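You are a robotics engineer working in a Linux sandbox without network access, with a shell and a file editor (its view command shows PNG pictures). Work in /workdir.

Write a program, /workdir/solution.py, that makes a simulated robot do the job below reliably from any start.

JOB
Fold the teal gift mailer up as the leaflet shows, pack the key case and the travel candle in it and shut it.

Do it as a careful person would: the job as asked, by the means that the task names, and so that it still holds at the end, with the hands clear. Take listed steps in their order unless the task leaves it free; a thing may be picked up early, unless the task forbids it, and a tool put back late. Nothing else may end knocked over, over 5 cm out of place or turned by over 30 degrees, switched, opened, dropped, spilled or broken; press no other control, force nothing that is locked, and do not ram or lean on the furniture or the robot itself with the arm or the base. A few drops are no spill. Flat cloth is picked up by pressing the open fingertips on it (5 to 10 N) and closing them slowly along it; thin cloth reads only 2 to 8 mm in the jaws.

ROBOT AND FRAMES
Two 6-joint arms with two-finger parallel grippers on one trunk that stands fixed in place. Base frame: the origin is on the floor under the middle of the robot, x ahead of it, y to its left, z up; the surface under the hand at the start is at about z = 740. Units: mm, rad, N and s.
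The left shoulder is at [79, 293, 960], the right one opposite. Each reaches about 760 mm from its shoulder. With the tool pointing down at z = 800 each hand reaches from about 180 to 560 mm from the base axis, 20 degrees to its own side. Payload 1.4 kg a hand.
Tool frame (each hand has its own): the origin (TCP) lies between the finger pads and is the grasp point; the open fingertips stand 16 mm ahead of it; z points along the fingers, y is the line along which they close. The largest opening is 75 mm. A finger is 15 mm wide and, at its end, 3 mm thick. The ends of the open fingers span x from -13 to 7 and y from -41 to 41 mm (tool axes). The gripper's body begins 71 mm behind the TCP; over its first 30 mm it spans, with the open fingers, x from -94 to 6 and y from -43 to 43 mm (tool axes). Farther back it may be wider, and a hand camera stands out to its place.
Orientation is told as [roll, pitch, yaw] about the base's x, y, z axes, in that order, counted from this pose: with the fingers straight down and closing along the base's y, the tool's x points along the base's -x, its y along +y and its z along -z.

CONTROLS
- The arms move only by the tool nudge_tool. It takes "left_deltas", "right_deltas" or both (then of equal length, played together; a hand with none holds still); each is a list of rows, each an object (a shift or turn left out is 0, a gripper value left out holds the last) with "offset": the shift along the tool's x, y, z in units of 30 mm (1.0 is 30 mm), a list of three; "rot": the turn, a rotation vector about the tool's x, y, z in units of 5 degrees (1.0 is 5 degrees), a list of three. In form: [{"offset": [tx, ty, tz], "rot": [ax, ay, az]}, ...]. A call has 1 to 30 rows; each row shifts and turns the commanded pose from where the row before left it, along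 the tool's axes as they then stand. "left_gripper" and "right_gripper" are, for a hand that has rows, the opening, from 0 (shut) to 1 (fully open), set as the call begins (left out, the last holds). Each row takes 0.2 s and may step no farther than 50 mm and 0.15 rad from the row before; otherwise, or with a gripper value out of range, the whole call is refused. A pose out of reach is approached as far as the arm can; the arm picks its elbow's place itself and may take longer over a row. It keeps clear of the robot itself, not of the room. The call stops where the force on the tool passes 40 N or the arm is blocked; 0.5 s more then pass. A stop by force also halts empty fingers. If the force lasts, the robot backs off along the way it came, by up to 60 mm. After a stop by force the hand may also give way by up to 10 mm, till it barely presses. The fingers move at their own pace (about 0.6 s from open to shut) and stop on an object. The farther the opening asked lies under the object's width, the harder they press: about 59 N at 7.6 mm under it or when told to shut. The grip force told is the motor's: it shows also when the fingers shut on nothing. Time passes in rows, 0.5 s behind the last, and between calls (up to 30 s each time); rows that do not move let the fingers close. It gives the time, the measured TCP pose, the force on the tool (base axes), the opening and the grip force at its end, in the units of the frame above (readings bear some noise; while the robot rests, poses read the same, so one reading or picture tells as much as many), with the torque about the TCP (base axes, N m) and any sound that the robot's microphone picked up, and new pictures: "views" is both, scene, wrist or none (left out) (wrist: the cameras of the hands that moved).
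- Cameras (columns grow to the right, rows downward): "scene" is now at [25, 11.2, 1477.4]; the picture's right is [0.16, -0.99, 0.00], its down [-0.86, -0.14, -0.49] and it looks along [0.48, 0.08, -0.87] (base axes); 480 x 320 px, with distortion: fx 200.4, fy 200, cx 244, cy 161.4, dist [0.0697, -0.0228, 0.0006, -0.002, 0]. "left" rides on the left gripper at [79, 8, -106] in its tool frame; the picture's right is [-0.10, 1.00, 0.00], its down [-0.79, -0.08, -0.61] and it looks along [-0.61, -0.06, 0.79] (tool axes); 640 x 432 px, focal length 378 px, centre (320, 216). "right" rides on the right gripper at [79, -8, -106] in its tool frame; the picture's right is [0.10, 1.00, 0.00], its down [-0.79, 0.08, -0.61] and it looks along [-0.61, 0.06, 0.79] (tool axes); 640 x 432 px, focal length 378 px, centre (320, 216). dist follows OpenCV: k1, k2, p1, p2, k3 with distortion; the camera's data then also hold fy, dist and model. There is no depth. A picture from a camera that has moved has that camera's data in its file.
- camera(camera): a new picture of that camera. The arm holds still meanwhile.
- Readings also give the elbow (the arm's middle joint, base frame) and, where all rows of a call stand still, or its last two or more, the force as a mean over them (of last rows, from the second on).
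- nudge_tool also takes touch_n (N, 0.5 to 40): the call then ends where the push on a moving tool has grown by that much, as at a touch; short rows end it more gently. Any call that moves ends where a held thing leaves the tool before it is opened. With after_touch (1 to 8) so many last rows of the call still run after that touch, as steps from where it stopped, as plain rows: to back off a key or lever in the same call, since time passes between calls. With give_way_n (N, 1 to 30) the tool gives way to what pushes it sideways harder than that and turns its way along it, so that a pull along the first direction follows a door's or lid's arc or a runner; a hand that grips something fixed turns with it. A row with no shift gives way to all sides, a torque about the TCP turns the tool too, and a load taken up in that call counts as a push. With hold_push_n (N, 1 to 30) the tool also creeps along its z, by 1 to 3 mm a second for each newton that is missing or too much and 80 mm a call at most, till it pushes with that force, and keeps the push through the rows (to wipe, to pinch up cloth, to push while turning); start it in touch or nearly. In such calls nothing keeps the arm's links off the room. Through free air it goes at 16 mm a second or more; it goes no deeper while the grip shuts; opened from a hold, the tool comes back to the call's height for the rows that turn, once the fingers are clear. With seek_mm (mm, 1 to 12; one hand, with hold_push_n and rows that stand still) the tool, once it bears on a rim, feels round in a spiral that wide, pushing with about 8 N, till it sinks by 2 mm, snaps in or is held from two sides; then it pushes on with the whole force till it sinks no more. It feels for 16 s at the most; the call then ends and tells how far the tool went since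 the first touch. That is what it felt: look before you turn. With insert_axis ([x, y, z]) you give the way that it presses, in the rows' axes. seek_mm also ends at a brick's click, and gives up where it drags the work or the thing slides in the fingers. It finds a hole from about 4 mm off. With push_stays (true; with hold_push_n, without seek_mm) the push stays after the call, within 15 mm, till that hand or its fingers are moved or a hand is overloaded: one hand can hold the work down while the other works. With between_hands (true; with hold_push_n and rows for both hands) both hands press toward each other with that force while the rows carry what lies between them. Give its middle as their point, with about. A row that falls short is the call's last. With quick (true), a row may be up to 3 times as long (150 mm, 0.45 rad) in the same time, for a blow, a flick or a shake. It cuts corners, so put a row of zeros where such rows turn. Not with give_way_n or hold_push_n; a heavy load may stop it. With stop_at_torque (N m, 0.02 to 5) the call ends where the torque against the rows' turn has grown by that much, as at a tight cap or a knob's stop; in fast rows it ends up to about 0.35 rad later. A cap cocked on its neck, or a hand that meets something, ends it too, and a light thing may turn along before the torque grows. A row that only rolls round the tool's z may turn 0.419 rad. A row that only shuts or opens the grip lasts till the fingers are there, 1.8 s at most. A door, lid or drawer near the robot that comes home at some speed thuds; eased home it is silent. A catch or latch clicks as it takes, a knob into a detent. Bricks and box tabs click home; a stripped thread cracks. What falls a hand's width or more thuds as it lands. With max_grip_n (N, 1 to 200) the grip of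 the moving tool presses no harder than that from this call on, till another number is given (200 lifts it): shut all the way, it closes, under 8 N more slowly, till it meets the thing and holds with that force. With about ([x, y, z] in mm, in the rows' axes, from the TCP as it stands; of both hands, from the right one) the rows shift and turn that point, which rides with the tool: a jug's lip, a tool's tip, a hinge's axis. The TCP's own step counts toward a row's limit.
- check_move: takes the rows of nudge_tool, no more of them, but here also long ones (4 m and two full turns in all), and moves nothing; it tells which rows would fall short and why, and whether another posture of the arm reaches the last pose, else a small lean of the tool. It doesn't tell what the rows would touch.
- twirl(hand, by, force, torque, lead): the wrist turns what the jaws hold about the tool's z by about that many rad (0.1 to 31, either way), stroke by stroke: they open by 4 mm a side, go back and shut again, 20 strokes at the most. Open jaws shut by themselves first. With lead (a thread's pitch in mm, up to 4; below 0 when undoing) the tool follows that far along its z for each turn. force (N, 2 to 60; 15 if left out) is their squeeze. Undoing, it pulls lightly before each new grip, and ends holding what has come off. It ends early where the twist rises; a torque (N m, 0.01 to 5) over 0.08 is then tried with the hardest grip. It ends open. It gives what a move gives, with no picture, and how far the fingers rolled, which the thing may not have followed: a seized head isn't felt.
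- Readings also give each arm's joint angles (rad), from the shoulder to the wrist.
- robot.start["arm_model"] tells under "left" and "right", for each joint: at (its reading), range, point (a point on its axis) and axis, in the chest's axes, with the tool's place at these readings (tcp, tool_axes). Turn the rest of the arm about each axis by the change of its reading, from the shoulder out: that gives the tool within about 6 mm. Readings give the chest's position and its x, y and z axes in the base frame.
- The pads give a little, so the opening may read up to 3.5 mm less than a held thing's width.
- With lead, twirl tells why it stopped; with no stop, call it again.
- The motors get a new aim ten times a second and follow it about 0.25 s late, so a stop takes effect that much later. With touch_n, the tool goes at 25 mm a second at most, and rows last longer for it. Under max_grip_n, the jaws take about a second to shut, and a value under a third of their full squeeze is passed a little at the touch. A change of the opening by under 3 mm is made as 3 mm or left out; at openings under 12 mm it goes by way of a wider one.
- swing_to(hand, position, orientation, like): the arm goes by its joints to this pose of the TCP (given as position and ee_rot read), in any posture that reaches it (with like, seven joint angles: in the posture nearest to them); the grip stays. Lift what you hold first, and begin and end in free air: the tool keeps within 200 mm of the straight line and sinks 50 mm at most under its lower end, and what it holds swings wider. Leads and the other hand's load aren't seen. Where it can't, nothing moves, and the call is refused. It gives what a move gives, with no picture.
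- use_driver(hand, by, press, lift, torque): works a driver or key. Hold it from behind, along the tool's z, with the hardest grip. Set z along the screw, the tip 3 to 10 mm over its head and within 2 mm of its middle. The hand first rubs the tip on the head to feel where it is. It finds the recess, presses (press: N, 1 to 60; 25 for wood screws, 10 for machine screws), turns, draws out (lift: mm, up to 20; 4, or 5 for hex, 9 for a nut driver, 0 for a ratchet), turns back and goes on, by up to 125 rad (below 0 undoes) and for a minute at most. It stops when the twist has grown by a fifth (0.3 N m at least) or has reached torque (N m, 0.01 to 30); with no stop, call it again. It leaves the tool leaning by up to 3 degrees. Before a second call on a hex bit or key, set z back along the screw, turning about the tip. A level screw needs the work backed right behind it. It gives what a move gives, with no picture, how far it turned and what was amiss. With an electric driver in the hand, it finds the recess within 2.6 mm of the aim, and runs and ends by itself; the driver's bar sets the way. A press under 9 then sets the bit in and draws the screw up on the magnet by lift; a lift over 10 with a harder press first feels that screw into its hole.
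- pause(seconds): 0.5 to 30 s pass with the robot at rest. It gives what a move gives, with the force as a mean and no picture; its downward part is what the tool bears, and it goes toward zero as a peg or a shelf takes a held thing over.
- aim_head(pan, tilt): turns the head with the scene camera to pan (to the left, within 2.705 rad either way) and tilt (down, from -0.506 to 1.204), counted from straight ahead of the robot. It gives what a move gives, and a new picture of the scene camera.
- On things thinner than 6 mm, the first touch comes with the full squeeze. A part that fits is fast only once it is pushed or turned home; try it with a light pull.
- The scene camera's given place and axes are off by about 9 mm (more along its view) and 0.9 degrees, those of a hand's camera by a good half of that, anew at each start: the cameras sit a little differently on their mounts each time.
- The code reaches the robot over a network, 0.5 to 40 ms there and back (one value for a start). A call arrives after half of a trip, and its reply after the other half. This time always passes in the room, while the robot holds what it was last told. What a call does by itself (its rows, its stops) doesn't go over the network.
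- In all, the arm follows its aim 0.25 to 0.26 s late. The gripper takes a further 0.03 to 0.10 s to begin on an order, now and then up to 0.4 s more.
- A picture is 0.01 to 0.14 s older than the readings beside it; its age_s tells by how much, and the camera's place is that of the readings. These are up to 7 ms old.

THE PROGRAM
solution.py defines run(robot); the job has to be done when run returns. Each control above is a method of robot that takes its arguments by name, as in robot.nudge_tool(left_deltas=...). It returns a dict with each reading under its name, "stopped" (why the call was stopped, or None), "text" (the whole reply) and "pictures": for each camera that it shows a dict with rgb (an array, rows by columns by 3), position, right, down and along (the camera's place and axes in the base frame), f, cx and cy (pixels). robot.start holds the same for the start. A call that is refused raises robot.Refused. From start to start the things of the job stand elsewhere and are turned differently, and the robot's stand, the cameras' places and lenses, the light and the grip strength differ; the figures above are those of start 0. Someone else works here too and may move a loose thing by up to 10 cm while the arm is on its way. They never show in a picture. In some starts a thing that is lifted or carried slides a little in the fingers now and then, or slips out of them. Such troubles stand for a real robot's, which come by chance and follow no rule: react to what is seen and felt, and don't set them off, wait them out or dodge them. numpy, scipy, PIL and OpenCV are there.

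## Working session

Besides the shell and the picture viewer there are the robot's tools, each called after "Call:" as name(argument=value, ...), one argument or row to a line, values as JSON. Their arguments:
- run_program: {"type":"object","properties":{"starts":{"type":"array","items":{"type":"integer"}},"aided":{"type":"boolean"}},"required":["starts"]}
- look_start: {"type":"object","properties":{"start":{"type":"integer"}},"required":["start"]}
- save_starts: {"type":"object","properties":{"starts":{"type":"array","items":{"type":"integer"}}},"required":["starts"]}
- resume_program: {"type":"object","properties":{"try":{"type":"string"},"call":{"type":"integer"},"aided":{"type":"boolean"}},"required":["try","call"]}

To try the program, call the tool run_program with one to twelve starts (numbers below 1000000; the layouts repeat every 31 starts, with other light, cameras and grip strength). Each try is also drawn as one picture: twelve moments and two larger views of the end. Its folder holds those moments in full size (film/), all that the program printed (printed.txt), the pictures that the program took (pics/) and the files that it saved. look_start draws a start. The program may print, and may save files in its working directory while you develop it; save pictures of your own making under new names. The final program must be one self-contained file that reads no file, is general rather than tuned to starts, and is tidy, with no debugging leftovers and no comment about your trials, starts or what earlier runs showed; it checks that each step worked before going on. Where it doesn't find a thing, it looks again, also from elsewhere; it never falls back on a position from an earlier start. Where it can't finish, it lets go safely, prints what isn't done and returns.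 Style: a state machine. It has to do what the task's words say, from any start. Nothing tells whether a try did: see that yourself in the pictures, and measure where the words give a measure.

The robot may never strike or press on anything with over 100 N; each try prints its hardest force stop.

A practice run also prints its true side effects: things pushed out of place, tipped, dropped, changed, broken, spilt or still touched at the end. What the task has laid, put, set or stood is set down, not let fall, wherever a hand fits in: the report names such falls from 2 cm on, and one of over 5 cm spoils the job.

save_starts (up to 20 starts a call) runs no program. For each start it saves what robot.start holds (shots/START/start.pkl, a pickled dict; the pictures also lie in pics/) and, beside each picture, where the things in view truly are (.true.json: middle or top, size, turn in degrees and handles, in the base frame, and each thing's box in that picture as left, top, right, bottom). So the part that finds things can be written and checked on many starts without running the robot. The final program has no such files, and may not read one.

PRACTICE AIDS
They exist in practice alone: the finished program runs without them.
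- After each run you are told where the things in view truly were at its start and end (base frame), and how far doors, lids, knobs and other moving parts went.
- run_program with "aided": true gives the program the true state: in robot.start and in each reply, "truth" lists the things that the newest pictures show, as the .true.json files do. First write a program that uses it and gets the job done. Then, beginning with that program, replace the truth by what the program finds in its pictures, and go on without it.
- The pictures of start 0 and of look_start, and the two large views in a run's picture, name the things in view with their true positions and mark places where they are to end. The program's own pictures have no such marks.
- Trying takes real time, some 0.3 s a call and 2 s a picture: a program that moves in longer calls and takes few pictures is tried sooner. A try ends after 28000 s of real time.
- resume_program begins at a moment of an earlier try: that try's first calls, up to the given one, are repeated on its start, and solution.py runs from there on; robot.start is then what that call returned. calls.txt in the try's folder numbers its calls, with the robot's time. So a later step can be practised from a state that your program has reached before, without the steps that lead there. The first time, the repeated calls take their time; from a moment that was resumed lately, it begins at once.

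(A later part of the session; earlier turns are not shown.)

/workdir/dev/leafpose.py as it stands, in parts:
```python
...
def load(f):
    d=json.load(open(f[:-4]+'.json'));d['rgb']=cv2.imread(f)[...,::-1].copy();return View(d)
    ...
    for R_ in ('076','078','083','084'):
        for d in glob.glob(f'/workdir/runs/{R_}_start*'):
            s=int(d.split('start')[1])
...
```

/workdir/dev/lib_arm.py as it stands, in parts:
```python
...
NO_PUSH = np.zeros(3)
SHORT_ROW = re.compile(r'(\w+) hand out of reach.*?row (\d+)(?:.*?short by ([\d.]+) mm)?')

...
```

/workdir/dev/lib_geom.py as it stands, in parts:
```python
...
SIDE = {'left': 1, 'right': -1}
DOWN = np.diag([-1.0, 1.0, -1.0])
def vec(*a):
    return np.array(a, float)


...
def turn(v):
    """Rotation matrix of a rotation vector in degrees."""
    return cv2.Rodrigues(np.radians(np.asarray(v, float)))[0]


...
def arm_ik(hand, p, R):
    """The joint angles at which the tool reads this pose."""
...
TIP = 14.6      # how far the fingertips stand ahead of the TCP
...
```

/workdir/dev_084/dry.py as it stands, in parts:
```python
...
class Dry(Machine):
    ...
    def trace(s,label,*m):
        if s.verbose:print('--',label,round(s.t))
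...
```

```bash
cd /workdir; awk '/== .* calibrate/,0' runs/089_start85/trace.txt | cut -c1-170; echo; awk '/== .* tuck_flap/,0' runs/089_start66/trace.txt | cut -c1-200
```

```text
== 62 calibrate
85 136s blank [ 482.4  -23.3 -181. ] 0.88  | [493. -29. 178.] 
85 136s calibrated [5, 5] [ 481.5  -22.2 -181. ] 1.33  | [493. -29. 178.] 
== 85 front_wall
91 153s under [-42.9 100.5  14.9] fr=2 ba=3 li=4 | [492.8 -30.  178.1] 7
92 157s held fr=12 | [493.  -29.6 178.4] 
93 160s half fr=35 | [493.  -29.6 178.4] 
95 167s over [-44.8  30.8  30.3] fr=120 | [491.2 -31.8 178.8] 
97 190s free fr=71 | [491.4 -32.4 179.1] 
99 194s fit [ 479.8  -25.3 -180.3] 0.94 69 fr=71 | [491.3 -32.3 179.2] 
FAIL 99 the front wall does not stand
== 105 front_wall
106 204s fit [ 479.8  -25.3 -180.3] 0.92 69  | [491. -32. 179.] 
112 219s under [-44.   92.9  17.2] fr=71 | [491.3 -32.3 179.2] 
113 224s held fr=71 | [491.2 -32.4 179. ] 
114 227s half fr=35 | [491.2 -32.4 179. ] 
116 233s over [-53.7  19.8  16.6] fr=54 | [491.2 -32.4 179. ] 
118 256s free fr=54 | [491.2 -32.4 179. ] 
120 260s fit [ 480.7  -24.9 -180.4] 0.95 52 fr=54 | [492.  -31.7 178.9] 
FAIL 120 the front wall does not stand
== 126 front_wall
127 270s fit [ 480.7  -25.  -180.4] 0.94 52  | [492. -32. 179.] 
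132 285s under [-45.8  93.2  17.3] fr=68 | [492.  -31.7 178.9] 
133 289s held fr=68 | [492.  -31.6 179. ] 
134 292s half fr=35 | [492.  -31.6 179. ] 
136 299s over [-52.4  18.4  15.7] fr=53 | [492.  -31.4 179. ] 
138 322s free fr=53 | [492.  -31.4 179. ] 
140 325s fit [ 480.4  -24.4 -180.4] 0.93 51 fr=53 | [491.5 -31.3 179.2] 
FAIL 140 the front wall does not stand
== 146 front_wall
147 335s fit [ 480.3  -24.5 -180.4] 0.94 51  | [492. -31. 179.] 
153 351s under [-43.6  92.8  12.7] fr=67 | [492.  -31.4 179. ] 
154 355s held fr=67 | [492.2 -30.2 178.8] 
155 358s half fr=33 | [492.2 -30.2 178.8] 
157 365s over [-54.9  16.   11.5] fr=51 | [492.  -30.2 178.8] 
159 388s free fr=51 | [492.  -30.2 178.8] 
161 391s fit [ 480.8  -23.4 -180.6] 0.95 49 fr=51 | [492.  -30.4 179. ] 
FAIL 161 the front wall does not stand

== 334 tuck_flap
337 632s wall held [-18.3  84.8  46.8] 9.00 fr=90 ba=89 oL=90 tL=93 iL=86 wL=94 oR=90 tR=93 iR=88 wR=96 | [463.2 -88.2 -89.3] 
338 632s fit [470.6 -86.  -89.4] 0.90 fr=90 ba=89 oL=90 tL=93 wL=94 wR=96 | [463.3 -88.3 -89.2] 
340 639s tuck held [ 53.5  51.7 196.2] 2.20 fr=90 ba=89 tu=2 oL=90 tL=93 wL=94 wR=96 | [463.6 -88.3 -89.1] 
341 640s tuck over [ 43.4  54.2 191.2] 2.20 fr=90 ba=88 li=-3 tu=37 oL=90 tL=93 wL=94 wR=96 | [463.7 -88.3 -89.4] 
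342 642s tuck over [ 39.2  53.4 173.7] 2.20 fr=90 ba=87 li=-7 tu=75 oL=90 tL=93 wL=94 wR=96 | [464.2 -88.3 -89.4] 
343 644s tuck over [ 40.5  50.4 152.4] 2.20 fr=90 ba=87 li=-5 tu=106 oL=90 tL=93 wL=94 wR=96 | [469.7 -88.5 -92.6] 
347 652s free fr=90 ba=90 tu=55 oL=90 tL=93 wL=94 wR=96 | [465.6 -87.5 -89.6] 
354 665s fit [400.6  19.9 -89.4] 0.82 4 9 fr=90 ba=90 tu=55 oL=90 tL=93 iL=86 wL=94 tR=93 iR=86 wR=96 | [395.4  18.  -90.2] 
356 669s side view {'lid': 3, 'tuck': 56} 0.96 fr=90 tu=55 oL=90 tL=93 iL=86 beL=89 wL=94 oR=90 tR=93 iR=86 wR=96 | [395.4  17.9 -90.2] 
== 356 shut
360 675s over tuck [  8.4   9.4 201.2] fr=90 ba=90 tu=55 tL=93 iL=86 beL=89 wL=94 oR=90 tR=93 iR=86 wR=96 | [395.3  18.  -90.1] 
361 676s down 3 56 [ 13.    9.  182.6] [ 12.7 181.7] fr=90 ba=90 li=2 tu=59 tL=93 iL=86 beL=89 wL=94 oR=90 tR=93 iR=86 wR=96 | [395.3  18.  -90.1] 
362 678s down 6 75 [  2.9  10.1 169.3] [  1.8 167.1] ba=90 li=6 tu=73 oL=90 tL=93 iL=86 beL=89 wL=94 oR=90 tR=93 iR=86 wR=96 | [395.4  18.1 -90.2] 
363 679s down 8 92 [ -6.4  11.  151.1] [ -2.  153.5] ba=90 li=6 tu=97 oL=90 tL=93 iL=86 beL=89 wL=94 oR=90 tR=93 iR=86 wR=96 | [395.4  18.1 -90.2] 
364 680s down 9 108 [ -7.1  11.5 137.9] [ -0.4 141.9] ba=91 li=9 tu=110 oL=90 tL=93 iL=86 beL=89 wL=94 oR=90 tR=93 iR=86 wR=96 | [395.4  18.1 -90.2] 
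365 681s beak 11.00 [ 27.8  11.5 130.1] [ 38.3 135. ] 38.40 [ 63.7 106.4  35.1] fr=90 ba=91 li=16 tu=122 oL=90 tL=93 iL=86 wL=94 oR=90 tR=93 iR=86 wR=96 | [393.8  18.4 -89.9] 
366 683s beak 20.50 [ 21.5  12.2 127.4] [ 26.1 131.7] 38.40 [65.3 71.3 36.7] fr=90 ba=91 li=19 tu=128 oL=90 tL=93 iL=86 wL=94 oR=90 tR=93 iR=86 wR=96 | [390.8  22.  -89.2] 
367 684s beak 30.00 [ 12.2  12.7 122.8] [ 14.7 126.6] 38.40 [59.5 36.2 39.9] fr=90 ba=91 li=25 tu=133 oL=90 tL=93 iL=86 wL=94 oR=90 tR=93 iR=86 wR=96 | [386.8  24.  -89.2] 
368 685s beak 39.50 [  3.3  13.  113.5] [  4.2 119.6] 38.40 [56.4 22.  40.4] fr=90 ba=91 li=35 tu=135 oL=90 tL=93 iL=86 wL=94 oR=90 tR=93 iR=86 wR=96 | [385.8  25.2 -89.2] 
369 687s beak 49.00 [ -4.4  14.  104.2] [ -4.9 111. ] 38.60 [56.4 22.  40.7] fr=90 ba=91 li=46 tu=136 oL=90 tL=93 iL=86 wL=94 oR=90 tR=93 iR=86 wR=96 | [385.8  25.6 -89.3] 
370 688s beak 58.50 [-11.6  13.3  94.9] [-12.5 101. ] 38.40 [56.4 21.8 40.7] fr=90 ba=91 li=56 tu=136 oL=90 tL=93 iL=86 wL=94 oR=90 tR=93 iR=86 wR=96 | [385.8  25.6 -89.3] 
371 689s beak 68.00 [-14.   13.8  88.6] [-18.4  89.8] 38.40 [56.4 21.7 40.8] fr=90 ba=91 li=61 tu=136 oL=90 tL=93 iL=86 wL=94 oR=90 tR=93 iR=86 wR=96 | [386.2  25.6 -89.3] 
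372 692s tuck let go [-12.6  12.9  89.8] fr=90 ba=91 li=62 tu=120 oL=90 tL=93 iL=86 wL=94 oR=90 tR=93 iR=86 wR=96 | [385.6  25.4 -89.1] 
FAIL 373 stopped in row 8 (right hand): the arm was blocked; the commanded pose is now the measured one
== 381 shut
382 708s fit [389.7  28.5 -87.7] 0.88 44 103 tL=93 wL=94 | [385.  26. -88.] 
384 711s side view {'lid': 36, 'tuck': 80} 0.95 fr=90 li=35 tu=80 tL=93 iL=86 wL=94 oR=90 tR=93 iR=86 wR=96 | [385.2  26.  -88. ] 
388 718s over tuck [-62.2  10.7 131.5] fr=90 li=34 tu=80 tL=93 iL=86 wL=94 oR=90 tR=93 iR=86 wR=96 | [380.3  26.1 -88.9] 
389 719s down 36 80 [-44.3   9.3 126.6] [-43.7 124.7] fr=90 li=36 tu=82 tL=93 iL=86 wL=94 oR=90 tR=93 iR=86 wR=96 | [380.3  26.1 -88.9] 
390 720s down 39 80 [-46.3   9.6 121.3] [-47.  119.6] fr=90 li=37 tu=87 tL=93 iL=86 wL=94 oR=90 tR=93 iR=86 wR=96 | [380.3  26.1 -88.9] 
391 721s down 41 92 [-47.   14.8 104.2] [-44.2 109.3] fr=90 li=38 tu=102 tL=93 iL=86 wL=94 oR=90 tR=93 iR=86 wR=96 | [380.3  26.1 -88.9] 
392 722s down 42 108 [-40.6  16.9  92.5] [-36.5 100.4] fr=90 li=41 tu=113 tL=93 iL=86 wL=94 oR=90 tR=93 iR=86 wR=96 | [380.7  26.5 -89.8] 
393 724s beak 44.00 [ -6.7  16.8 101.1] [ -0.3 115.7] 38.40 [59.6 17.7 44.8] fr=90 li=54 tu=123 tL=93 iL=86 wL=94 oR=90 tR=93 iR=86 wR=96 | [380.8  27.1 -89.9] 
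394 724s beak 48.00 [-9.7 17.1 97.6] [ -4. 112.] 38.40 [59.5 17.7 44.8] fr=90 li=58 tu=123 tL=93 iL=86 wL=94 oR=90 tR=93 iR=86 wR=96 | [380.8  27.1 -89.9] 
395 725s beak 52.00 [-11.6  17.3  94.1] [ -7.5 108. ] 38.40 [59.5 17.7 44.8] fr=90 li=61 tu=123 tL=93 iL=86 wL=94 oR=90 tR=93 iR=86 wR=96 | [380.8  27.1 -89.9] 
396 726s beak 56.00 [-14.2  17.2  89.9] [-10.7 103.7] 38.10 [59.5 17.7 44.8] fr=90 li=65 tu=123 tL=93 iL=86 wL=94 oR=90 tR=93 iR=86 wR=96 | [380.8  27.1 -89.9] 
397 727s beak 60.00 [-16.1  17.3  88.3] [-13.6  99.3] 38.10 [59.5 17.6 44.8] fr=90 li=66 tu=124 tL=93 iL=86 wL=94 oR=90 tR=93 iR=86 wR=96 | [381.2  27.  -90.1] 
398 728s beak 64.00 [-15.6  16.7  89.7] [-16.1  94.6] 38.10 [60.  17.5 44.3] fr=90 li=65 tu=127 tL=93 iL=86 wL=94 oR=90 tR=93 iR=86 wR=96 | [381.9  26.2 -90.7] 
399 729s beak 68.00 [-14.6  15.8  89.5] [-18.4  89.8] 38.10 [60.2 17.3 44.3] fr=90 li=64 tu=128 tL=93 iL=86 wL=94 oR=90 tR=93 iR=86 wR=96 | [382.3  26.1 -90.9] 
400 732s tuck let go [-20.5  17.2  78.1] fr=89 li=76 tu=100 tL=93 iL=86 wL=94 oR=90 tR=93 iR=86 wR=96 | [379.7  26.6 -90.3] 
FAIL 401 stopped in row 8 (right hand): the arm was blocked; the commanded pose is now the measured one
== 409 shut
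410 747s fit [384.6  29.  -90.3] 0.92 123 103 oL=90 tL=93 wL=94 | [378.9  26.4 -90.8] 
412 751s side view {'lid': 66, 'tuck': 113} 0.92 fr=89 li=65 tu=105 oL=90 tL=93 iL=86 wL=94 oR=90 tR=93 iR=86 wR=96 | [379.1  26.3 -90.7] 
414 758s shut [-19.8   8.8  65.5] fr=91 li=85 tu=60 oL=90 tL=93 iL=86 wL=94 oR=90 tR=93 iR=86 wR=96 | [379.9  26.3 -90.7] 
415 769s pressed [-19.8   9.3  65. ] fr=91 li=85 tu=58 oL=90 tL=93 iL=86 wL=94 oR=90 tR=93 iR=86 wR=96 | [379.9  26.3 -90.7] 
418 774s fit [385.1  30.8 -89.9] 0.91 128 oL=90 tL=93 wL=94 | [379.9  26.4 -90.8] 
420 778s side view {'lid': 54, 'tuck': 64} 0.95 fr=91 li=52 tu=65 oL=90 tL=93 iL=86 wL=94 oR=90 tR=93 iR=86 wR=96 | [379.9  26.3 -90.7] 
FAIL 421 the lid is not shut
== 423 shut
424 783s fit [385.   30.7 -89.9] 0.92 123 59 oL=90 tL=93 wL=94 | [379.9  26.4 -90.8] 
426 787s side view {'lid': 54, 'tuck': 64} 0.95 fr=91 li=52 tu=65 oL=90 tL=93 iL=86 wL=94 oR=90 tR=93 iR=86 wR=96 | [379.9  26.3 -90.7] 
430 794s over tuck [-81.7   8.9 109. ] fr=91 li=52 tu=65 oL=90 tL=93 iL=86 wL=94 oR=90 tR=93 iR=86 wR=96 | [379.9  26.3 -90.7] 
431 795s down 54 64 [-66.1   8.4 103. ] [-65.2 101.3] fr=91 li=52 tu=67 oL=90 tL=93 iL=86 wL=94 oR=90 tR=93 iR=86 wR=96 | [379.9  26.3 -90.7] 
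432 796s down 57 75 [-64.7   9.6  89. ] [-62.9  88.8] fr=91 li=54 tu=80 oL=90 tL=93 iL=86 wL=94 oR=90 tR=93 iR=86 wR=96 | [379.9  26.3 -90.7] 
433 798s down 59 92 [-54.6  15.8  74.4] [-54.7  77.3] fr=91 li=58 tu=94 oL=90 tL=93 iL=86 wL=94 oR=90 tR=93 iR=86 wR=96 | [381.1  26.2 -91.2] 
434 798s down 60 108 [-46.1  20.4  63.8] [-44.6  71.3] fr=91 li=58 tu=105 oL=90 tL=93 iL=86 wL=94 oR=90 tR=93 iR=86 wR=96 | [382.1  26.9 -92.5] 
435 799s beak 56.00 [-15.   18.3  90.4] [-10.7 103.7] 38.10 [60.8 15.7 50. ] fr=91 li=67 tu=113 oL=90 tL=93 iL=86 wL=94 oR=90 tR=93 iR=86 wR=96 | [382.6  27.1 -93. ] 
436 800s beak 58.00 [-16.1  18.2  90.6] [-12.2 101.5] 38.10 [60.9 15.6 50. ] fr=91 li=67 tu=113 oL=90 tL=93 iL=86 wL=94 oR=90 tR=93 iR=86 wR=96 | [382.6  27.1 -93. ] 
437 801s beak 60.00 [-16.2  17.5  90.9] [-13.6  99.3] 37.80 [61.  15.7 50. ] fr=91 li=66 tu=116 oL=90 tL=93 iL=86 wL=94 oR=90 tR=93 iR=86 wR=96 | [382.6  27.1 -93. ] 
438 802s beak 62.00 [-15.9  17.2  91.4] [-14.9  97. ] 37.80 [61.1 15.6 49.9] fr=91 li=66 tu=118 oL=90 tL=93 iL=86 wL=94 oR=90 tR=93 iR=86 wR=96 | [382.6  27.1 -93. ] 
439 802s beak 64.00 [-14.5  16.8  91.4] [-16.1  94.6] 38.10 [61.1 15.6 49.9] fr=91 li=66 tu=119 oL=90 tL=93 iL=86 wL=94 oR=90 tR=93 iR=86 wR=96 | [382.6  27.1 -93. ] 
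440 803s beak 66.00 [-14.5  15.9  91.4] [-17.3  92.3] 37.80 [61.2 15.6 49.9] fr=91 li=66 tu=121 oL=90 tL=93 iL=86 wL=94 oR=90 tR=93 iR=86 wR=96 | [382.6  27.1 -93. ] 
441 804s beak 68.00 [-14.5  15.8  91.4] [-18.4  89.8] 37.80 [61.2 15.6 49.9] fr=91 li=66 tu=121 oL=90 tL=93 iL=86 wL=94 oR=90 tR=93 iR=86 wR=96 | [382.6  27.1 -93. ] 
442 806s tuck let go [-26.3  15.8  76.2] fr=89 li=80 tu=98 oL=90 tL=93 iL=86 wL=94 oR=90 tR=93 iR=86 wR=96 | [374.4  27.9 -90.2] 
444 811s shut [-30.   13.9  58.4] fr=89 li=92 tu=88 oL=90 tL=93 iL=86 wL=94 oR=90 tR=93 iR=86 wR=96 | [374.4  27.9 -90.2] 
445 821s pressed [-29.9  14.2  58.4] fr=89 li=92 tu=88 oL=90 tL=93 iL=86 wL=94 oR=90 tR=93 iR=86 wR=96 | [374.4  27.9 -90.2] 
448 827s fit [379.1  30.3 -89.6] 0.93 142 oL=90 tL=93 | [374.2  27.9 -90.4] 
450 830s side view {'lid': 90, 'tuck': 89} 0.92 fr=89 li=92 tL=93 iL=86 oR=90 tR=93 iR=86 | [374.2  28.  -90.1] 
```

```bash
cd /workdir; for d in runs/0{76,78,83,87,89}_start*; do s=${d##*start}; echo -n "$(basename $d) L$((s%31)) "; awk '/== .* front_wall/,/== .* back_wall/' $d/trace.txt | grep -E " (over|free) " | head -2 | sed -E 's/^[0-9]+ [0-9]+s //; s/\|.*//' | tr '\n' ' '; echo; done | sort -k2,2V -k1,1 | sed -E 's/ +/ /g; s/_start/_/; s/over //; s/free //' | paste - - | column -t -s$'\t'
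```

```text
bash: column: command not found
```

```bash
cd /workdir; for d in runs/0{76,78,83,87,89}_start*; do s=${d##*start}; echo -n "$(basename $d) L$((s%31)) "; awk '/== .* front_wall/,/== .* back_wall/' $d/trace.txt | grep -E " (over|free) " | head -2 | sed -E 's/^[0-9]+ [0-9]+s //; s/\|.*//' | tr '\n' ' '; echo; done | sort -k2,2V -k1,1 | sed -E 's/ +/ /g; s/_start/_/; s/over //; s/free //; s/fr=//g' | paste - - 
```

```text
076_0 L0 [-45.2 24.4 30.4] 136 feL=-2 feR=-2 82 	089_31 L0 [-43.6 22.6 29. ] 135 81 
076_1 L1 [-43.2 22.1 30.8] 137 feL=-4 feR=-4 82 	087_32 L1 [-42.1 20.7 32.3] 136 feL=-3 feR=-3 81 
078_2 L2 [-41.4 14.3 36.3] 136 feL=-2 feR=-2 81 	089_33 L2 [-42.9 22.2 30.5] 137 feL=-4 feR=-4 82 
076_3 L3 [-43.8 25.5 27.1] 137 feL=-4 feR=-4 83 	089_34 L3 [-41.2 17.9 36. ] 136 feL=-3 feR=-3 82 
078_4 L4 [-44.6 20. 32. ] 137 feL=-4 feR=-4 82 	083_35 L4 [-42.8 22.8 30. ] 136 feL=-2 feR=-2 81 
087_66 L4 [-43.7 24.4 28.1] 134 80 	089_66 L4 [-40.8 23.9 29.2] 136 feL=-2 feR=-2 82 
076_5 L5 [-41.7 21.9 32.7] 137 feL=-4 feR=-4 82 	083_36 L5 [-44.4 23.4 31.1] 137 feL=-4 feR=-4 82 
089_67 L5 [-42.8 27.5 28.9] 136 feL=-2 feR=-2 82 	083_37 L6 [-42.6 21.5 32.3] 136 feL=-3 feR=-3 82 
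087_68 L6 [-44.5 23.4 29.6] 137 feL=-4 feR=-4 82 	076_7 L7 [-42.3 19.8 33.5] 136 feL=-2 feR=-2 82 
083_38 L7 [-44.9 21.8 31.8] 137 feL=-3 feR=-3 82 	089_69 L7 [-43.6 26.2 27.2] 136 feL=-2 feR=-2 82 
076_8 L8 [-43.8 19.2 32.4] 137 feL=-3 feR=-3 82 	087_39 L8 [-44. 26.6 28. ] 135 81 
089_39 L8 [-42.9 23.5 31.7] 136 feL=-3 feR=-3 79 	078_9 L9 [-45.6 21.6 31.3] 138 feL=-5 feR=-5 83 
083_41 L10 [-42.3 21.5 29.7] 137 feL=-4 feR=-4 82 	087_72 L10 [-42.6 23.6 29.7] 136 feL=-2 feR=-2 82 
089_72 L10 [-37.1 21.1 32.1] 136 feL=-3 feR=-3 82 	076_11 L11 [-43. 17.4 34. ] 138 feL=-6 feR=-6 83 
089_42 L11 [-44.4 24.8 28.5] 136 feL=-3 feR=-3 82 	078_12 L12 [-43.6 20.5 31.9] 137 feL=-4 feR=-4 82 
083_44 L13 [-43.7 19.9 32.5] 137 feL=-4 feR=-4 83 	076_14 L14 [-43.6 20.5 31.8] 136 feL=-3 feR=-3 82 
087_45 L14 [-41.4 22.4 29.8] 136 feL=-3 feR=-3 82 	083_46 L15 [-41.7 21.4 33.3] 136 feL=-3 feR=-3 82 
083_47 L16 [-45.6 21.4 31.5] 138 feL=-5 feR=-5 83 	083_48 L17 [-42.4 19.9 32.6] 136 feL=-2 feR=-2 82 
087_79 L17 [-44.1 25.1 28.4] 136 feL=-2 feR=-2 81 	083_49 L18 [-44.5 21.2 31.9] 137 feL=-3 feR=-3 82 
076_19 L19 [-41.8 15.1 35.9] 136 feL=-3 feR=-3 82 	087_50 L19 [-40.1 18.2 34.4] 136 feL=-3 feR=-3 82 
076_20 L20 [-43.2 22.9 31.3] 137 feL=-4 feR=-4 82 	087_51 L20 [-41.7 22.8 30.8] 136 feL=-3 feR=-3 82 
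076_21 L21 [-43.8 18.1 36.1] 137 feL=-4 feR=-4 82 	076_22 L22 [-40.9 21.1 33. ] 136 feL=-3 feR=-3 82 
078_23 L23 [-44.2 22.4 30.1] 137 feL=-4 feR=-4 82 	083_54 L23 [-46.7 23.2 30.3] 137 feL=-4 feR=-4 82 
089_85 L23 [-44.8 30.8 30.3] 120 71 	078_24 L24 [-44.9 20.2 32. ] 137 feL=-3 feR=-3 82 
078_25 L25 [-45.8 21.3 30.7] 138 feL=-4 feR=-4 82 	078_26 L26 [-41.3 19.1 34.4] 137 feL=-3 feR=-3 82 
078_27 L27 [-41. 14.5 36.6] 136 feL=-2 feR=-2 81 	087_58 L27 [-42.8 22.5 30.5] 135 feR=-2 81 
089_58 L27 [-44.9 26.4 27.1] 134 80 	078_28 L28 [-45.4 20.5 32.3] 137 feL=-5 feR=-5 83 
078_29 L29 [-40.9 21.3 33. ] 137 feL=-4 feR=-4 82 	083_60 L29 [-44.1 19.9 32.8] 137 feL=-4 feR=-4 82 
087_91 L29 [-44.1 23. 30.8] 137 feL=-3 feR=-3 82 	078_30 L30 [-44. 20.7 32.2] 136 feL=-3 feR=-3 82 
087_61 L30 [-42.5 23.2 28.1] 133 80 	089_61 L30 [-43.9 23. 28.8] 137 feL=-4 feR=-4 82 
```

```bash
cd /workdir; cat > /tmp/r6.py <<'E'
exec(open('/workdir/dev/dry.py').read())
L,P=pickle.load(open(f'/workdir/runs/{sys.argv[1]}/log.pkl','rb'));h=sys.argv[2]
def rowsof(e,h):
    rows=e['kw'].get(h+'_deltas');p,R=e['arms'][h]['sent'];out=[(p,R)]
    for r in rows[::-1]:
        R=R@turn(vec(*r['rot'])*5).T;p=p-R@vec(*r['offset'])*30;out.append((p,R))
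    return out[::-1]
tip=lambda g:g[0]+TIP*g[1][:,2]
for e in L:
    if e['n'] in map(int,sys.argv[3:]):
        r=e['reply'];rd=vec(*r[h+'_position']),Rotation.from_euler('xyz',r[h+'_ee_rot']).as_matrix()@DOWN
        print(e['n'],e['name'],r.get('stopped'),'read',tip(rd),'F',r[h+'_contact_force'],'q',np.round(arm_ik(h,*rd),2).tolist())
        if r.get('stopped') and h+'_deltas' in e['kw']:
            for g in rowsof(e,h):print('     ',tip(g),np.round(arm_ik(h,*g),2).tolist())
            print(e['arms'][h]['err'])
E
python3 /tmp/r6.py 089_start66 right 360 365 368 372 373 400 401; ls runs/089_start66/film runs/089_start66/pics | tail -30 | tr '\n' ' '
```

```text
360 nudge_tool None read [ 462.7 -101.5  781.9] F [9.7, 0.7, -2.2] q [0.15, 1.38, 0.64, 1.42, 0.65, -0.36]
365 nudge_tool None read [468.  -89.4 788. ] F [-0.2, -0.3, -0.1] q [0.18, 1.37, 0.63, 1.39, 0.65, -0.34]
368 nudge_tool None read [460.3  -8.3 790.5] F [-6.1, -2.1, 0.0] q [0.34, 1.34, 0.66, 1.18, 0.64, -0.08]
372 nudge_tool None read [460.4  -7.8 791.3] F [-2.2, -0.7, -0.5] q [0.34, 1.34, 0.66, 1.18, 0.64, -0.07]
373 nudge_tool stopped in row 8 (right hand): the arm was blocked; the commanded pose is now the measured one read [ 427.9 -163.1  822.7] F [-7.3, 0.5, 0.1] q [0.07, 0.65, 1.7, 0.69, 0.9, -0.02]
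      [460.6  -2.3 799.3] [0.35, 1.34, 0.63, 1.2, 0.63, -0.07]
      [464.8 -25.  791.8] [0.3, 1.38, 0.59, 1.27, 0.63, -0.13]
      [468.5 -43.  792.4] [0.26, 1.4, 0.55, 1.33, 0.63, -0.19]
      [469.2 -72.1 801.4] [0.21, 1.35, 0.61, 1.38, 0.63, -0.28]
      [ 469.2 -101.4  801.8] [0.15, 1.35, 0.62, 1.45, 0.65, -0.37]
      [ 460.9 -117.1  805.9] [0.13, 1.11, 1.04, 1.16, 0.7, -0.26]
      [ 450.5 -133.3  811. ] [0.1, 0.94, 1.29, 0.98, 0.76, -0.17]
      [ 440.2 -149.5  816.3] [0.08, 0.81, 1.49, 0.85, 0.83, -0.08]
      [ 430.  -165.9  821.8] [0.06, 0.68, 1.65, 0.74, 0.9, -0.01]
[  0.7  -1.2   1.3  -6.9   1.5  -2.7   0.5  -0.2   0.5  -0.9  -1.3   0.2 -14.9   4.3  -0.2  -0.2  -0.5  -1.4  -0.1  -0.2   0.1   0.1  -0. ]
400 nudge_tool None read [453.5   6.6 794.4] F [5.6, 0.9, -1.5] q [0.37, 1.33, 0.66, 1.17, 0.63, -0.08]
401 nudge_tool stopped in row 8 (right hand): the arm was blocked; the commanded pose is now the measured one read [ 426.  -153.9  823.2] F [-6.1, 0.5, 1.0] q [0.09, 0.66, 1.68, 0.7, 0.89, -0.02]
      [450.4   7.8 799.4] [0.37, 1.33, 0.66, 1.19, 0.63, -0.07]
      [455.2 -14.7 791.9] [0.33, 1.36, 0.62, 1.26, 0.63, -0.14]
      [459.5 -32.6 792.5] [0.29, 1.38, 0.58, 1.32, 0.63, -0.2]
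      [461.1 -61.7 801.4] [0.24, 1.34, 0.64, 1.37, 0.63, -0.29]
      [462.  -91.  801.9] [0.18, 1.34, 0.64, 1.44, 0.65, -0.38]
      [ 454.1 -106.9  806. ] [0.15, 1.1, 1.05, 1.16, 0.7, -0.27]
      [ 444.3 -123.4  811.1] [0.13, 0.94, 1.3, 0.98, 0.76, -0.17]
      [ 434.5 -140.   816.4] [0.11, 0.8, 1.49, 0.85, 0.83, -0.09]
      [ 424.8 -156.6  821.9] [0.08, 0.68, 1.65, 0.74, 0.9, -0.02]
[  0.7  -1.2   1.3  -6.9   1.5  -2.7   0.5  -0.2   0.5  -0.9  -1.3   0.2 -14.9   4.3  -0.2  -0.2  -0.5  -1.4  -0.1  -0.2   0.1   0.1  -0. ]
348_scene.json 348_scene.png 361_scene.json 361_scene.png 365_scene.json 365_scene.png 381_scene.json 381_scene.png 383_right.json 383_right.png 410_scene.json 410_scene.png 412_right.json 412_right.png 439_scene.json 439_scene.png 441_right.json 441_right.png 447_scene.json 447_scene.png 449_right.json 449_right.png 453_scene.json 453_scene.png 455_right.json 455_right.png 478_scene.json 478_scene.png 480_right.json 480_right.png 
```

```bash
cd /workdir; cat > /tmp/r7.py <<'E'
exec(open('/workdir/dev/dry.py').read())
import glob
def rowsof(e,h):
    rows=e['kw'].get(h+'_deltas');p,R=e['arms'][h]['sent'];out=[(p,R)]
    for r in rows[::-1]:
        R=R@turn(vec(*r['rot'])*5).T;p=p-R@vec(*r['offset'])*30;out.append((p,R))
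    return out[::-1]
ok=[];tip=lambda g:g[0]+TIP*g[1][:,2]
for R_ in ('083','085','087','089'):
  for d in sorted(glob.glob(f'/workdir/runs/{R_}_start*')):
    L,P=pickle.load(open(d+'/log.pkl','rb'));T=open(d+'/trace.txt').read().split('\n');st=[(int(t.split()[1]),t.split()[2]) for t in T if t.startswith('==')]
    for e in L:
        if e['name']!='nudge_tool':continue
        why=e['reply'].get('stopped') or '';state=[s for n,s in st if n<e['n']][-1]
        for h in SIDE:
            if h+'_deltas' not in e['kw']:continue
            W=rowsof(e,h);Q=np.array([arm_ik(h,*g) for g in W]);D=np.abs(np.diff(Q,axis=0))
            if 'blocked' in why and h in why:
                k=int(re.search(r'row (\d+)',why)[1]);r=e['reply'];rd=vec(*r[h+'_position']),Rotation.from_euler('xyz',r[h+'_ee_rot']).as_matrix()@DOWN
                print(d[14:],e['n'],state,h,f'row {k}/{len(D)} maxstep {D.max():.2f} j{D.max(0).argmax()+1} at {D.max(1).argmax()+1} off',tip(rd)-tip(W[k]),'dq',np.round(arm_ik(h,*rd)-Q[k],2).tolist(),why[why.index('blocked'):][:45])
            else:ok.append((D.max(),state,h,d[14:],e['n'],len(D)-D.max(1).argmax()))
a=np.array([o[0] for o in ok]);print(len(a),[(t,int((a>t).sum())) for t in (0.15,0.2,0.25,0.3,0.35,0.4,0.5)])
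for o in sorted(ok,reverse=True)[:12]:print(o)
E
python3 /tmp/r7.py
```

```text
083_start35 43 line_up right row 13/13 maxstep 0.23 j3 at 6 off [91.7 -6.3 41.2] dq [-0.03, -0.08, -0.04, -0.23, -0.01, -0.01] blocked (hand on something outside); the comm
085_start103 181 right_wall right row 3/3 maxstep 0.02 j4 at 1 off [27.4 16.7 31.4] dq [-0.02, -0.08, -0.01, -0.04, -0.01, 0.05] blocked; the commanded pose is now the measur
087_start66 427 shut right row 14/14 maxstep 0.17 j3 at 5 off [ -2.6   6.2 -12.1] dq [0.01, 0.0, 0.05, -0.03, 0.0, 0.02] blocked; the commanded pose is now the measur
089_start34 172 right_wall right row 3/3 maxstep 0.01 j4 at 3 off [26.2 21.4 30.5] dq [-0.02, -0.08, -0.01, -0.05, -0.03, 0.04] blocked; the commanded pose is now the measur
089_start34 208 right_wall right row 6/6 maxstep 0.04 j2 at 1 off [21.1 23.6 24.3] dq [-0.03, -0.07, -0.0, -0.05, -0.09, 0.06] blocked; the commanded pose is now the measur
089_start34 240 right_wall right row 3/3 maxstep 0.01 j5 at 1 off [28.5 22.1 30.9] dq [-0.03, -0.08, -0.01, -0.06, -0.05, 0.05] blocked; the commanded pose is now the measur
089_start42 249 left_wall left row 3/3 maxstep 0.01 j4 at 3 off [ 30.2 -25.   32.8] dq [-0.03, -0.09, -0.01, -0.08, -0.04, 0.05] blocked; the commanded pose is now the measur
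089_start66 373 shut right row 8/8 maxstep 0.41 j3 at 5 off [-2.1  2.8  0.9] dq [0.01, -0.03, 0.05, -0.05, -0.0, -0.01] blocked; the commanded pose is now the measur
089_start66 401 shut right row 8/8 maxstep 0.40 j3 at 5 off [1.3 2.8 1.3] dq [0.01, -0.02, 0.03, -0.04, -0.01, -0.0] blocked; the commanded pose is now the measur
089_start67 192 right_wall right row 6/6 maxstep 0.04 j2 at 1 off [20.2 10.8 22.1] dq [-0.01, -0.06, 0.0, -0.04, 0.0, 0.05] blocked; the commanded pose is now the measur
14586 [(0.15, 2309), (0.2, 839), (0.25, 276), (0.3, 91), (0.35, 19), (0.4, 7), (0.5, 0)]
(np.float64(0.4846147583633842), 'shut', 'right', '087_start72', 432, np.int64(4))
(np.float64(0.47374531851417423), 'shut', 'right', '087_start72', 416, np.int64(4))
(np.float64(0.45370896221699386), 'survey', 'left', '087_start51', 14, np.int64(14))
(np.float64(0.41335537852855886), 'shut', 'right', '089_start66', 357, np.int64(2))
(np.float64(0.41260675286790205), 'shut', 'left', '087_start66', 426, np.int64(19))
(np.float64(0.40805235785735006), 'shut', 'left', '087_start72', 389, np.int64(18))
(np.float64(0.40309230679925134), 'shut', 'right', '089_start66', 385, np.int64(5))
(np.float64(0.3986111903886749), 'shut', 'right', '087_start66', 408, np.int64(2))
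(np.float64(0.38368373863333183), 'line_up', 'right', '087_start45', 42, np.int64(2))
(np.float64(0.37744730667472615), 'line_up', 'left', '089_start66', 68, np.int64(13))
(np.float64(0.3742197241734422), 'line_up', 'left', '087_start50', 114, np.int64(10))
(np.float64(0.37129609368485683), 'shut', 'right', '089_start67', 422, np.int64(4))
```

```bash
cd /workdir && ls && wc -l dev/lib_*.py && md5sum solution.py solution_084.py
```

```text
__pycache__
dev
dev_076
dev_082
dev_083
dev_084
dev_ctx7_backup
pics
runs
shots
solution.py
solution_084.py
start0
v
  320 dev/lib_arm.py
  215 dev/lib_fit.py
  187 dev/lib_geom.py
  501 dev/lib_job.py
  348 dev/lib_open.py
  228 dev/lib_run.py
  169 dev/lib_see.py
 1968 total
9a500e65900801c17ba4ee045416a5c8  solution.py
68f45917a3309da475e3e140fb96cb7b  solution_084.py
```

```bash
cd /workdir && cat dev/lib_arm.py
```

```text
# ---------------------------------------------------------------- moving

class Failure(Exception):
    """A step did not work out."""


def expect(condition, trouble):
    if not condition:
        raise Failure(trouble)


JOINT_LAG = np.radians([0.25, 0.7, 0.55, 0.35, 0.3, 0.35])    # how far friction keeps a joint behind its aim
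JOINT_STIFFNESS = vec(80, 80, 80, 10, 10, 10) * 1000            # N mm a rad
NO_PUSH = np.zeros(3)
SHORT_ROW = re.compile(r'(\w+) hand out of reach.*?row (\d+)(?:.*?short by ([\d.]+) mm)?')


class Arm:
    """One arm: its readings, its calibration and the aim that it was last given."""

    def __init__(self, name, reply):
        self.name, self.side = name, SIDE[name]
        self.err = ERROR_MEAN.copy()
        self.mount = vec(79.47, 7.72 * self.side, -105.76), MOUNT_AXES[name]
        self.mount_fitted, self.load = False, None
        self.way = np.zeros(6)
        self.lead = np.array([-JOINT_LAG, JOINT_LAG])
        self.update(reply)
        self.restart(self.read)
        self.aim_is_known = True

    def restart(self, likely_aim):
        """Takes the pose in which the arm stands for its goal."""
        self.sent, self.q_goal, self.goal = likely_aim, self.q, (*self.pose(), NO_PUSH)
        self.aim_is_known = False

    def update(self, reply):
        n = self.name
        self.read = vec(*reply[n + '_position']), Rotation.from_euler('xyz', reply[n + '_ee_rot']).as_matrix() @ DOWN
        self.q = arm_ik(n, *self.read)
        self.width = reply[n + '_width']

    def pose(self):
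        return true_pose(self.name, self.q, self.way, self.err)

    def tip(self):
        p, R = self.pose()
        return p + TIP * R[:, 2]

    def path(self, grip=None):
        return Path(self, grip)

    def camera_pose(self, q, way, err=None):
        p, R = true_pose(self.name, q, way, self.err if err is None else err)
        return p + R @ self.mount[0], R @ self.mount[1]

    def joints_for(self, pose):
        """The joint readings at which the tool truly has this pose."""
        p, R = pose[:2]
        for _ in range(3):
            at = true_pose(self.name, arm_ik(self.name, p, R), 0.0, self.err)
            p, R = p + pose[0] - at[0], pose[1] @ at[1].T @ R
        return arm_ik(self.name, p, R)

    def reaches(self, poses, margin=0.05):
        joints = np.array([self.joints_for(pose) for pose in poses])
        return bool((joints > JOINT_LOW + margin).all() and (joints < JOINT_HIGH - margin).all())

    def eased(self, goal, margin=0.035):
        """The goal, with the hand turned about its fingertips as far as it takes to keep the joints off their limits."""
        if self.reaches([goal], margin):
            return goal
        (p, R, push), bounds = goal, (JOINT_LOW + margin, JOINT_HIGH - margin)

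        def miss(q):
            at, axes = true_pose(self.name, q, 0.0, self.err)
            return np.r_[at - p + TIP * (axes - R)[:, 2], turn_of(R.T @ axes) * (0.3, 0.1, 0.3)]

        fit = least_squares(miss, np.clip(self.joints_for(goal), *bounds), bounds=bounds)
        expect(np.linalg.norm(fit.fun) < 1.6, 'the %s hand does not reach %s' % (self.name, np.round(p)))
        return (*true_pose(self.name, fit.x, 0.0, self.err), push)

    def within_reach(self, goal):
        """The goal, drawn toward an easy pose as far as it takes to reach it."""
        easy = Site(self).goal(330, 300, 190, 0, 15)
        return next((near for near in (blend(goal, easy, t) for t in np.linspace(0, 1, 34)) if self.reaches([near])), easy)

    def can(self, goals, slack=0.0):
        """Whether the arm reaches these goals with ease and keeps its hand, wrist and camera off the trunk."""
        for p, R, _ in goals:
            for part, least_x, free_z in (((-44, 0, -166.3), 215, 985), (self.mount[0], 212, 910),
                                          ((-94, 45, -55), 175, 985), ((-94, -45, -55), 175, 985)):
                x, _, z = p + R @ part
                if x < least_x - slack and z < free_z:
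                    return False
        return self.reaches(goals, 0.12)

    def jacobian(self, q):
        """How the fingertips move with each joint."""
        tips = [p + TIP * R[:, 2] for p, R in (arm_chain(self.name, q + 1e-4 * e)[-1] for e in np.eye(7, 6))]
        return (np.array(tips[:6]) - tips[6]) / 1e-4

    def lead_now(self):
        return (self.lead[0] * (1 - self.way) + self.lead[1] * (1 + self.way)) / 2 + BACKLASH * self.way

    def aim(self, goal):
        """The pose to command next, so that the tool truly has the goal's pose and push."""
        q, push = self.joints_for(goal), goal[2]
        self.way = np.clip(self.way + (q - self.q_goal) / 0.004, -1, 1)
        self.goal, self.q_goal = goal, q
        strain = self.jacobian(q) @ push / JOINT_STIFFNESS if push.any() else 0.0
        return arm_chain(self.name, q + self.lead_now() + strain)[-1]

    def row(self, aim):
        last, self.sent = self.sent, aim
        return row_between(last, aim)

    def learn_lag(self):
        """Corrects the lead of each joint that has come to rest off its goal in free air."""
        miss = self.q_goal + BACKLASH * self.way - self.q
        for j in np.flatnonzero(np.abs(miss) > 0.0006):
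            if abs(self.way[j]) > 0.5:
                k = int(self.way[j] > 0)
                self.lead[k, j] = np.clip(self.lead[k, j] + miss[j], *np.sort((2 * k - 1) * vec(-1, 3.5) * JOINT_LAG[j]))
            self.way[j] = np.sign(miss[j])


def row_between(a, b):
    return {'offset': (a[1].T @ (b[0] - a[0]) / 30).tolist(), 'rot': (turn_of(a[1].T @ b[1]) / 5).tolist()}


def rows_between(a, b, step, turn_step):
    n = max(np.linalg.norm(b[0] - a[0]) / step, np.linalg.norm(turn_of(a[1].T @ b[1])) / turn_step)
    return max(1, int(np.ceil(n - 1e-6)))


class Path:
    """The goals (position, axes, push) of one arm, one a row, and the opening for its gripper."""

    def __init__(self, arm, grip):
        self.arm, self.grip, self.goals, self.end = arm, grip, [], arm.goal

    def to(self, *goals, step=36.0, turn_step=6.5):
        for goal in goals:
            n = max(rows_between(self.end, goal, step, turn_step), int(np.ceil(np.linalg.norm(goal[2] - self.end[2]) / 5)))
            n *= not all(np.allclose(a, b) for a, b in zip(self.end, goal))
            self.goals += [blend(self.end, goal, (k + 1) / n) for k in range(n)]
            self.end = goal
        return self

    def shift(self, by, step=36.0):
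        """Goes on by this much in the base frame, without pushing."""
        return self.to((self.end[0] + by, self.end[1], NO_PUSH), step=step)

    def over(self, goal, height):
        """Goes to the goal with the fingertips at least this high over the table on the way."""
        def raised(pose):
            return pose[0] + (0, 0, max(0.0, TABLE + height - (pose[0] + TIP * pose[1][:, 2])[2])), pose[1], NO_PUSH

        first = len(self.goals)
        self.to(raised(self.end), raised(goal), goal, step=44, turn_step=7.5)
        self.goals[first:-1] = [self.arm.within_reach(way) for way in self.goals[first:-1]]
        return self

    def push(self, force):
        return self.to((*self.end[:2], vec(*force)))

    def wait(self, rows):
        self.goals += [self.end] * rows
        return self


class Site:
    """A frame on the table for one arm: u runs ahead, w out to the arm's own side and z up."""

    def __init__(self, arm, origin=(0, 0), heading=0.0):
        self.arm, self.heading = arm, heading
        self.origin, self.axes = vec(*origin[:2], TABLE), rot_z(heading) * (1, arm.side, 1)

    def goal(self, u, w, z, yaw=0.0, lean=0.0, roll=0.0, at=(0, 0), push=(0, 0, 0)):
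        """The goal that has the fingertips' point at (toward the camera, outward) at this place.
        With yaw the hand's back turns outward, with roll the fingers point inward, with lean to its back."""
        s = self.arm.side
        R = rot_z(self.heading + s * yaw) @ rot_x(-s * roll) @ rot_y(-lean) @ DOWN
        return self.origin + self.axes @ vec(u, w, z) - R @ vec(at[0], s * at[1], TIP), R, self.axes @ vec(*push)

    def of(self, point):
        return (point - self.origin) @ self.axes

    def tip(self, at=(0, 0)):
        p, R = self.arm.pose()
        return self.of(p + R @ vec(at[0], self.arm.side * at[1], TIP))


class Body:
    """Both arms and the cameras."""

    def __init__(self, robot):
        self.robot = robot
        self.left, self.right = Arm('left', robot.start), Arm('right', robot.start)
        self.arms = (self.left, self.right)
        self.reply, self.clicks, self.moved_last = robot.start, 0, ()
        self.head_fix = np.zeros(3), np.eye(3)

    def listen(self, reply):
        self.clicks += 'click' in str(reply.get('heard', ''))
        return reply

    def note(self, reply):
        self.reply = self.listen(reply)
        for arm in self.arms:
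            arm.update(reply)
        return reply

    def play(self, *paths, **options):
        """Moves the arms along their paths together."""
        for path in paths:
            path.wait(max(1, *(len(p.goals) for p in paths)) - len(path.goals))
            path.goals = [path.arm.eased(goal) for goal in path.goals]
        arms = self.moved_last = [path.arm for path in paths]
        aims = [[arm.aim(goal) for arm, goal in zip(arms, goals)] for goals in zip(*(path.goals for path in paths))]
        grips = {path.arm.name + '_gripper': float(np.clip(path.grip / 75.0, 0, 1)) for path in paths if path.grip is not None}
        for _ in range(20):
            played = [[arm.sent for arm in arms]]
            while aims and len(played) <= 30:
                n = max(rows_between(a, b, 48, 8.3) for a, b in zip(played[-1], aims[0]))
                played.append([blend(a, b, 1 / n) for a, b in zip(played[-1], aims[0])] if n > 1 else aims.pop(0))
            rows = {arm.name + '_deltas': [arm.row(aim) for aim in own] for arm, own in zip(arms, zip(*played[1:]))}
            reply = self.note(self.robot.nudge_tool(**rows, **grips, **options))
            why = reply['stopped'] or ''
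            short = 'now the measured' not in why and SHORT_ROW.search(reply['text'])
            if 'left the tool' in why and not any(arm.load for arm in self.arms):
                idle = [arm for arm in self.arms if arm not in arms]
                aims = [row + [arm.sent for arm in idle] for row in played[int(re.search(r'row (\d+)', why)[1]):] + aims]
                arms = arms + idle
                for arm in arms:
                    arm.sent = arm.read
            elif why and not short:
                for arm in self.arms:
                    arm.restart(arm.read)
                raise Failure(why)
            elif short:
                row, missing = int(short[2]), float(short[3] or 0)
                for arm, before, aim in zip(arms, played[row - 1], played[row]):
                    share = 1 - (arm.name == short[1]) * missing / max(np.linalg.norm(aim[0] - before[0]), missing, 1.0)
                    arm.restart(blend(before, aim, share))
                raise Failure(short[0])
            if not aims:
                return
        raise Failure('the move is stopped again and again')

    def renew_aim(self, arm):
        """In free air: gives the arm its aim outright, where a move that ended early has left it in doubt."""
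        if not arm.aim_is_known:
            orientation = Rotation.from_matrix(arm.sent[1] @ DOWN).as_euler('xyz')
            self.note(self.robot.swing_to(hand=arm.name, position=arm.sent[0].tolist(), orientation=orientation.tolist(),
                                          like=self.reply[arm.name + '_joint angles']))
            arm.aim_is_known = True

    def allows(self, arm, goals, margin=6):
        """Whether the robot lets the arm go to these goals, even a little nearer to its trunk."""
        aims = [arm.sent] + [arm_chain(arm.name, arm.joints_for((p - (margin, 0, 0), R)))[-1] for p, R, _ in goals]
        rows = [row_between(a, b) for a, b in zip(aims, aims[1:])]
        return 'fall short' not in self.robot.check_move(**{arm.name + '_deltas': rows})['text']

    def settle(self, *arms, within=0.7, tries=3):
        """Corrects the aims till the tools, free of contact, rest at their goals."""
        for _ in range(tries):
            arms = [arm for arm in arms if np.linalg.norm(arm.tip() - arm.goal[0] - TIP * arm.goal[1][:, 2]) > within]
            if not arms:
                break
            for arm in arms:
                arm.learn_lag()
            self.play(*(arm.path() for arm in arms))

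    def pause(self, seconds):
        self.note(self.robot.pause(seconds=seconds))

    def aim_head(self, pan, tilt):
        self.note(self.robot.aim_head(pan=pan, tilt=tilt))

    def look(self, arm=None):
        camera = arm.name if arm else 'scene'
        view = View(self.listen(self.robot.camera(camera=camera))['pictures'][camera], arm)
        if not arm:
            view.pos, view.axes = view.pos + view.axes @ self.head_fix[0], view.axes @ self.head_fix[1]
        return view

    def correct_head(self, view, pos, axes):
        """Learns how the scene camera sits on the head from its true pose in this view."""
        given = view.axes @ self.head_fix[1].T
        self.head_fix = self.head_fix[0] + given.T @ (pos - view.pos), given.T @ axes


# ---------------------------------------------------------------- calibration

def calibrate(arms, series):
    """Fits the arms' errors to the camera poses seen over the flat blank. Each series of such sightings
    has the blank in one place, roughly known; the fitted places are returned."""
    n, floor = len(ERROR_MEAN), np.diag(vec(0.4, 0.4, 0.4, 0.12, 0.12, 0.12) ** 2)
    seen = [(k, view, pos, R, np.linalg.cholesky(np.linalg.inv(2 * np.linalg.inv(info + 1e-3 * np.eye(6)) + floor)).T)
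            for k, (_, sightings) in enumerate(series) for view, (pos, R, info) in sightings]
    rough = np.array([place for place, _ in series])

    def residual(x):
        errs, places = dict(zip(arms, x[:2 * n].reshape(2, n))), x[2 * n:].reshape(-1, 3)
        r = [((places - rough) / (7, 7, 0.6)).ravel()] + [(e - ERROR_MEAN) / ERROR_SPREAD for e in errs.values()]
        for k, view, pos, R, weight in seen:
            (origin, axes), (p, A) = box_frame(places[k]), view.arm.camera_pose(view.q, view.way, errs[view.arm])
            r.append(weight @ np.r_[axes.T @ (p - origin) - pos, turn_of(axes.T @ A @ R.T)])
        return np.concatenate(r)

    fit = least_squares(residual, np.r_[arms[0].err, arms[1].err, rough.ravel()], method='lm', max_nfev=300)
    fit = least_squares(residual, fit.x, x_scale='jac', loss='soft_l1', f_scale=3, max_nfev=6)
    for arm, err in zip(arms, fit.x[:2 * n].reshape(2, n)):
        arm.err = err
        arm.goal = (*true_pose(arm.name, arm.q_goal, 0.0, err), arm.goal[2])
    return fit.x[2 * n:].reshape(-1, 3), np.sqrt(np.mean(fit.fun[rough.size + 2 * n:] ** 2))
```

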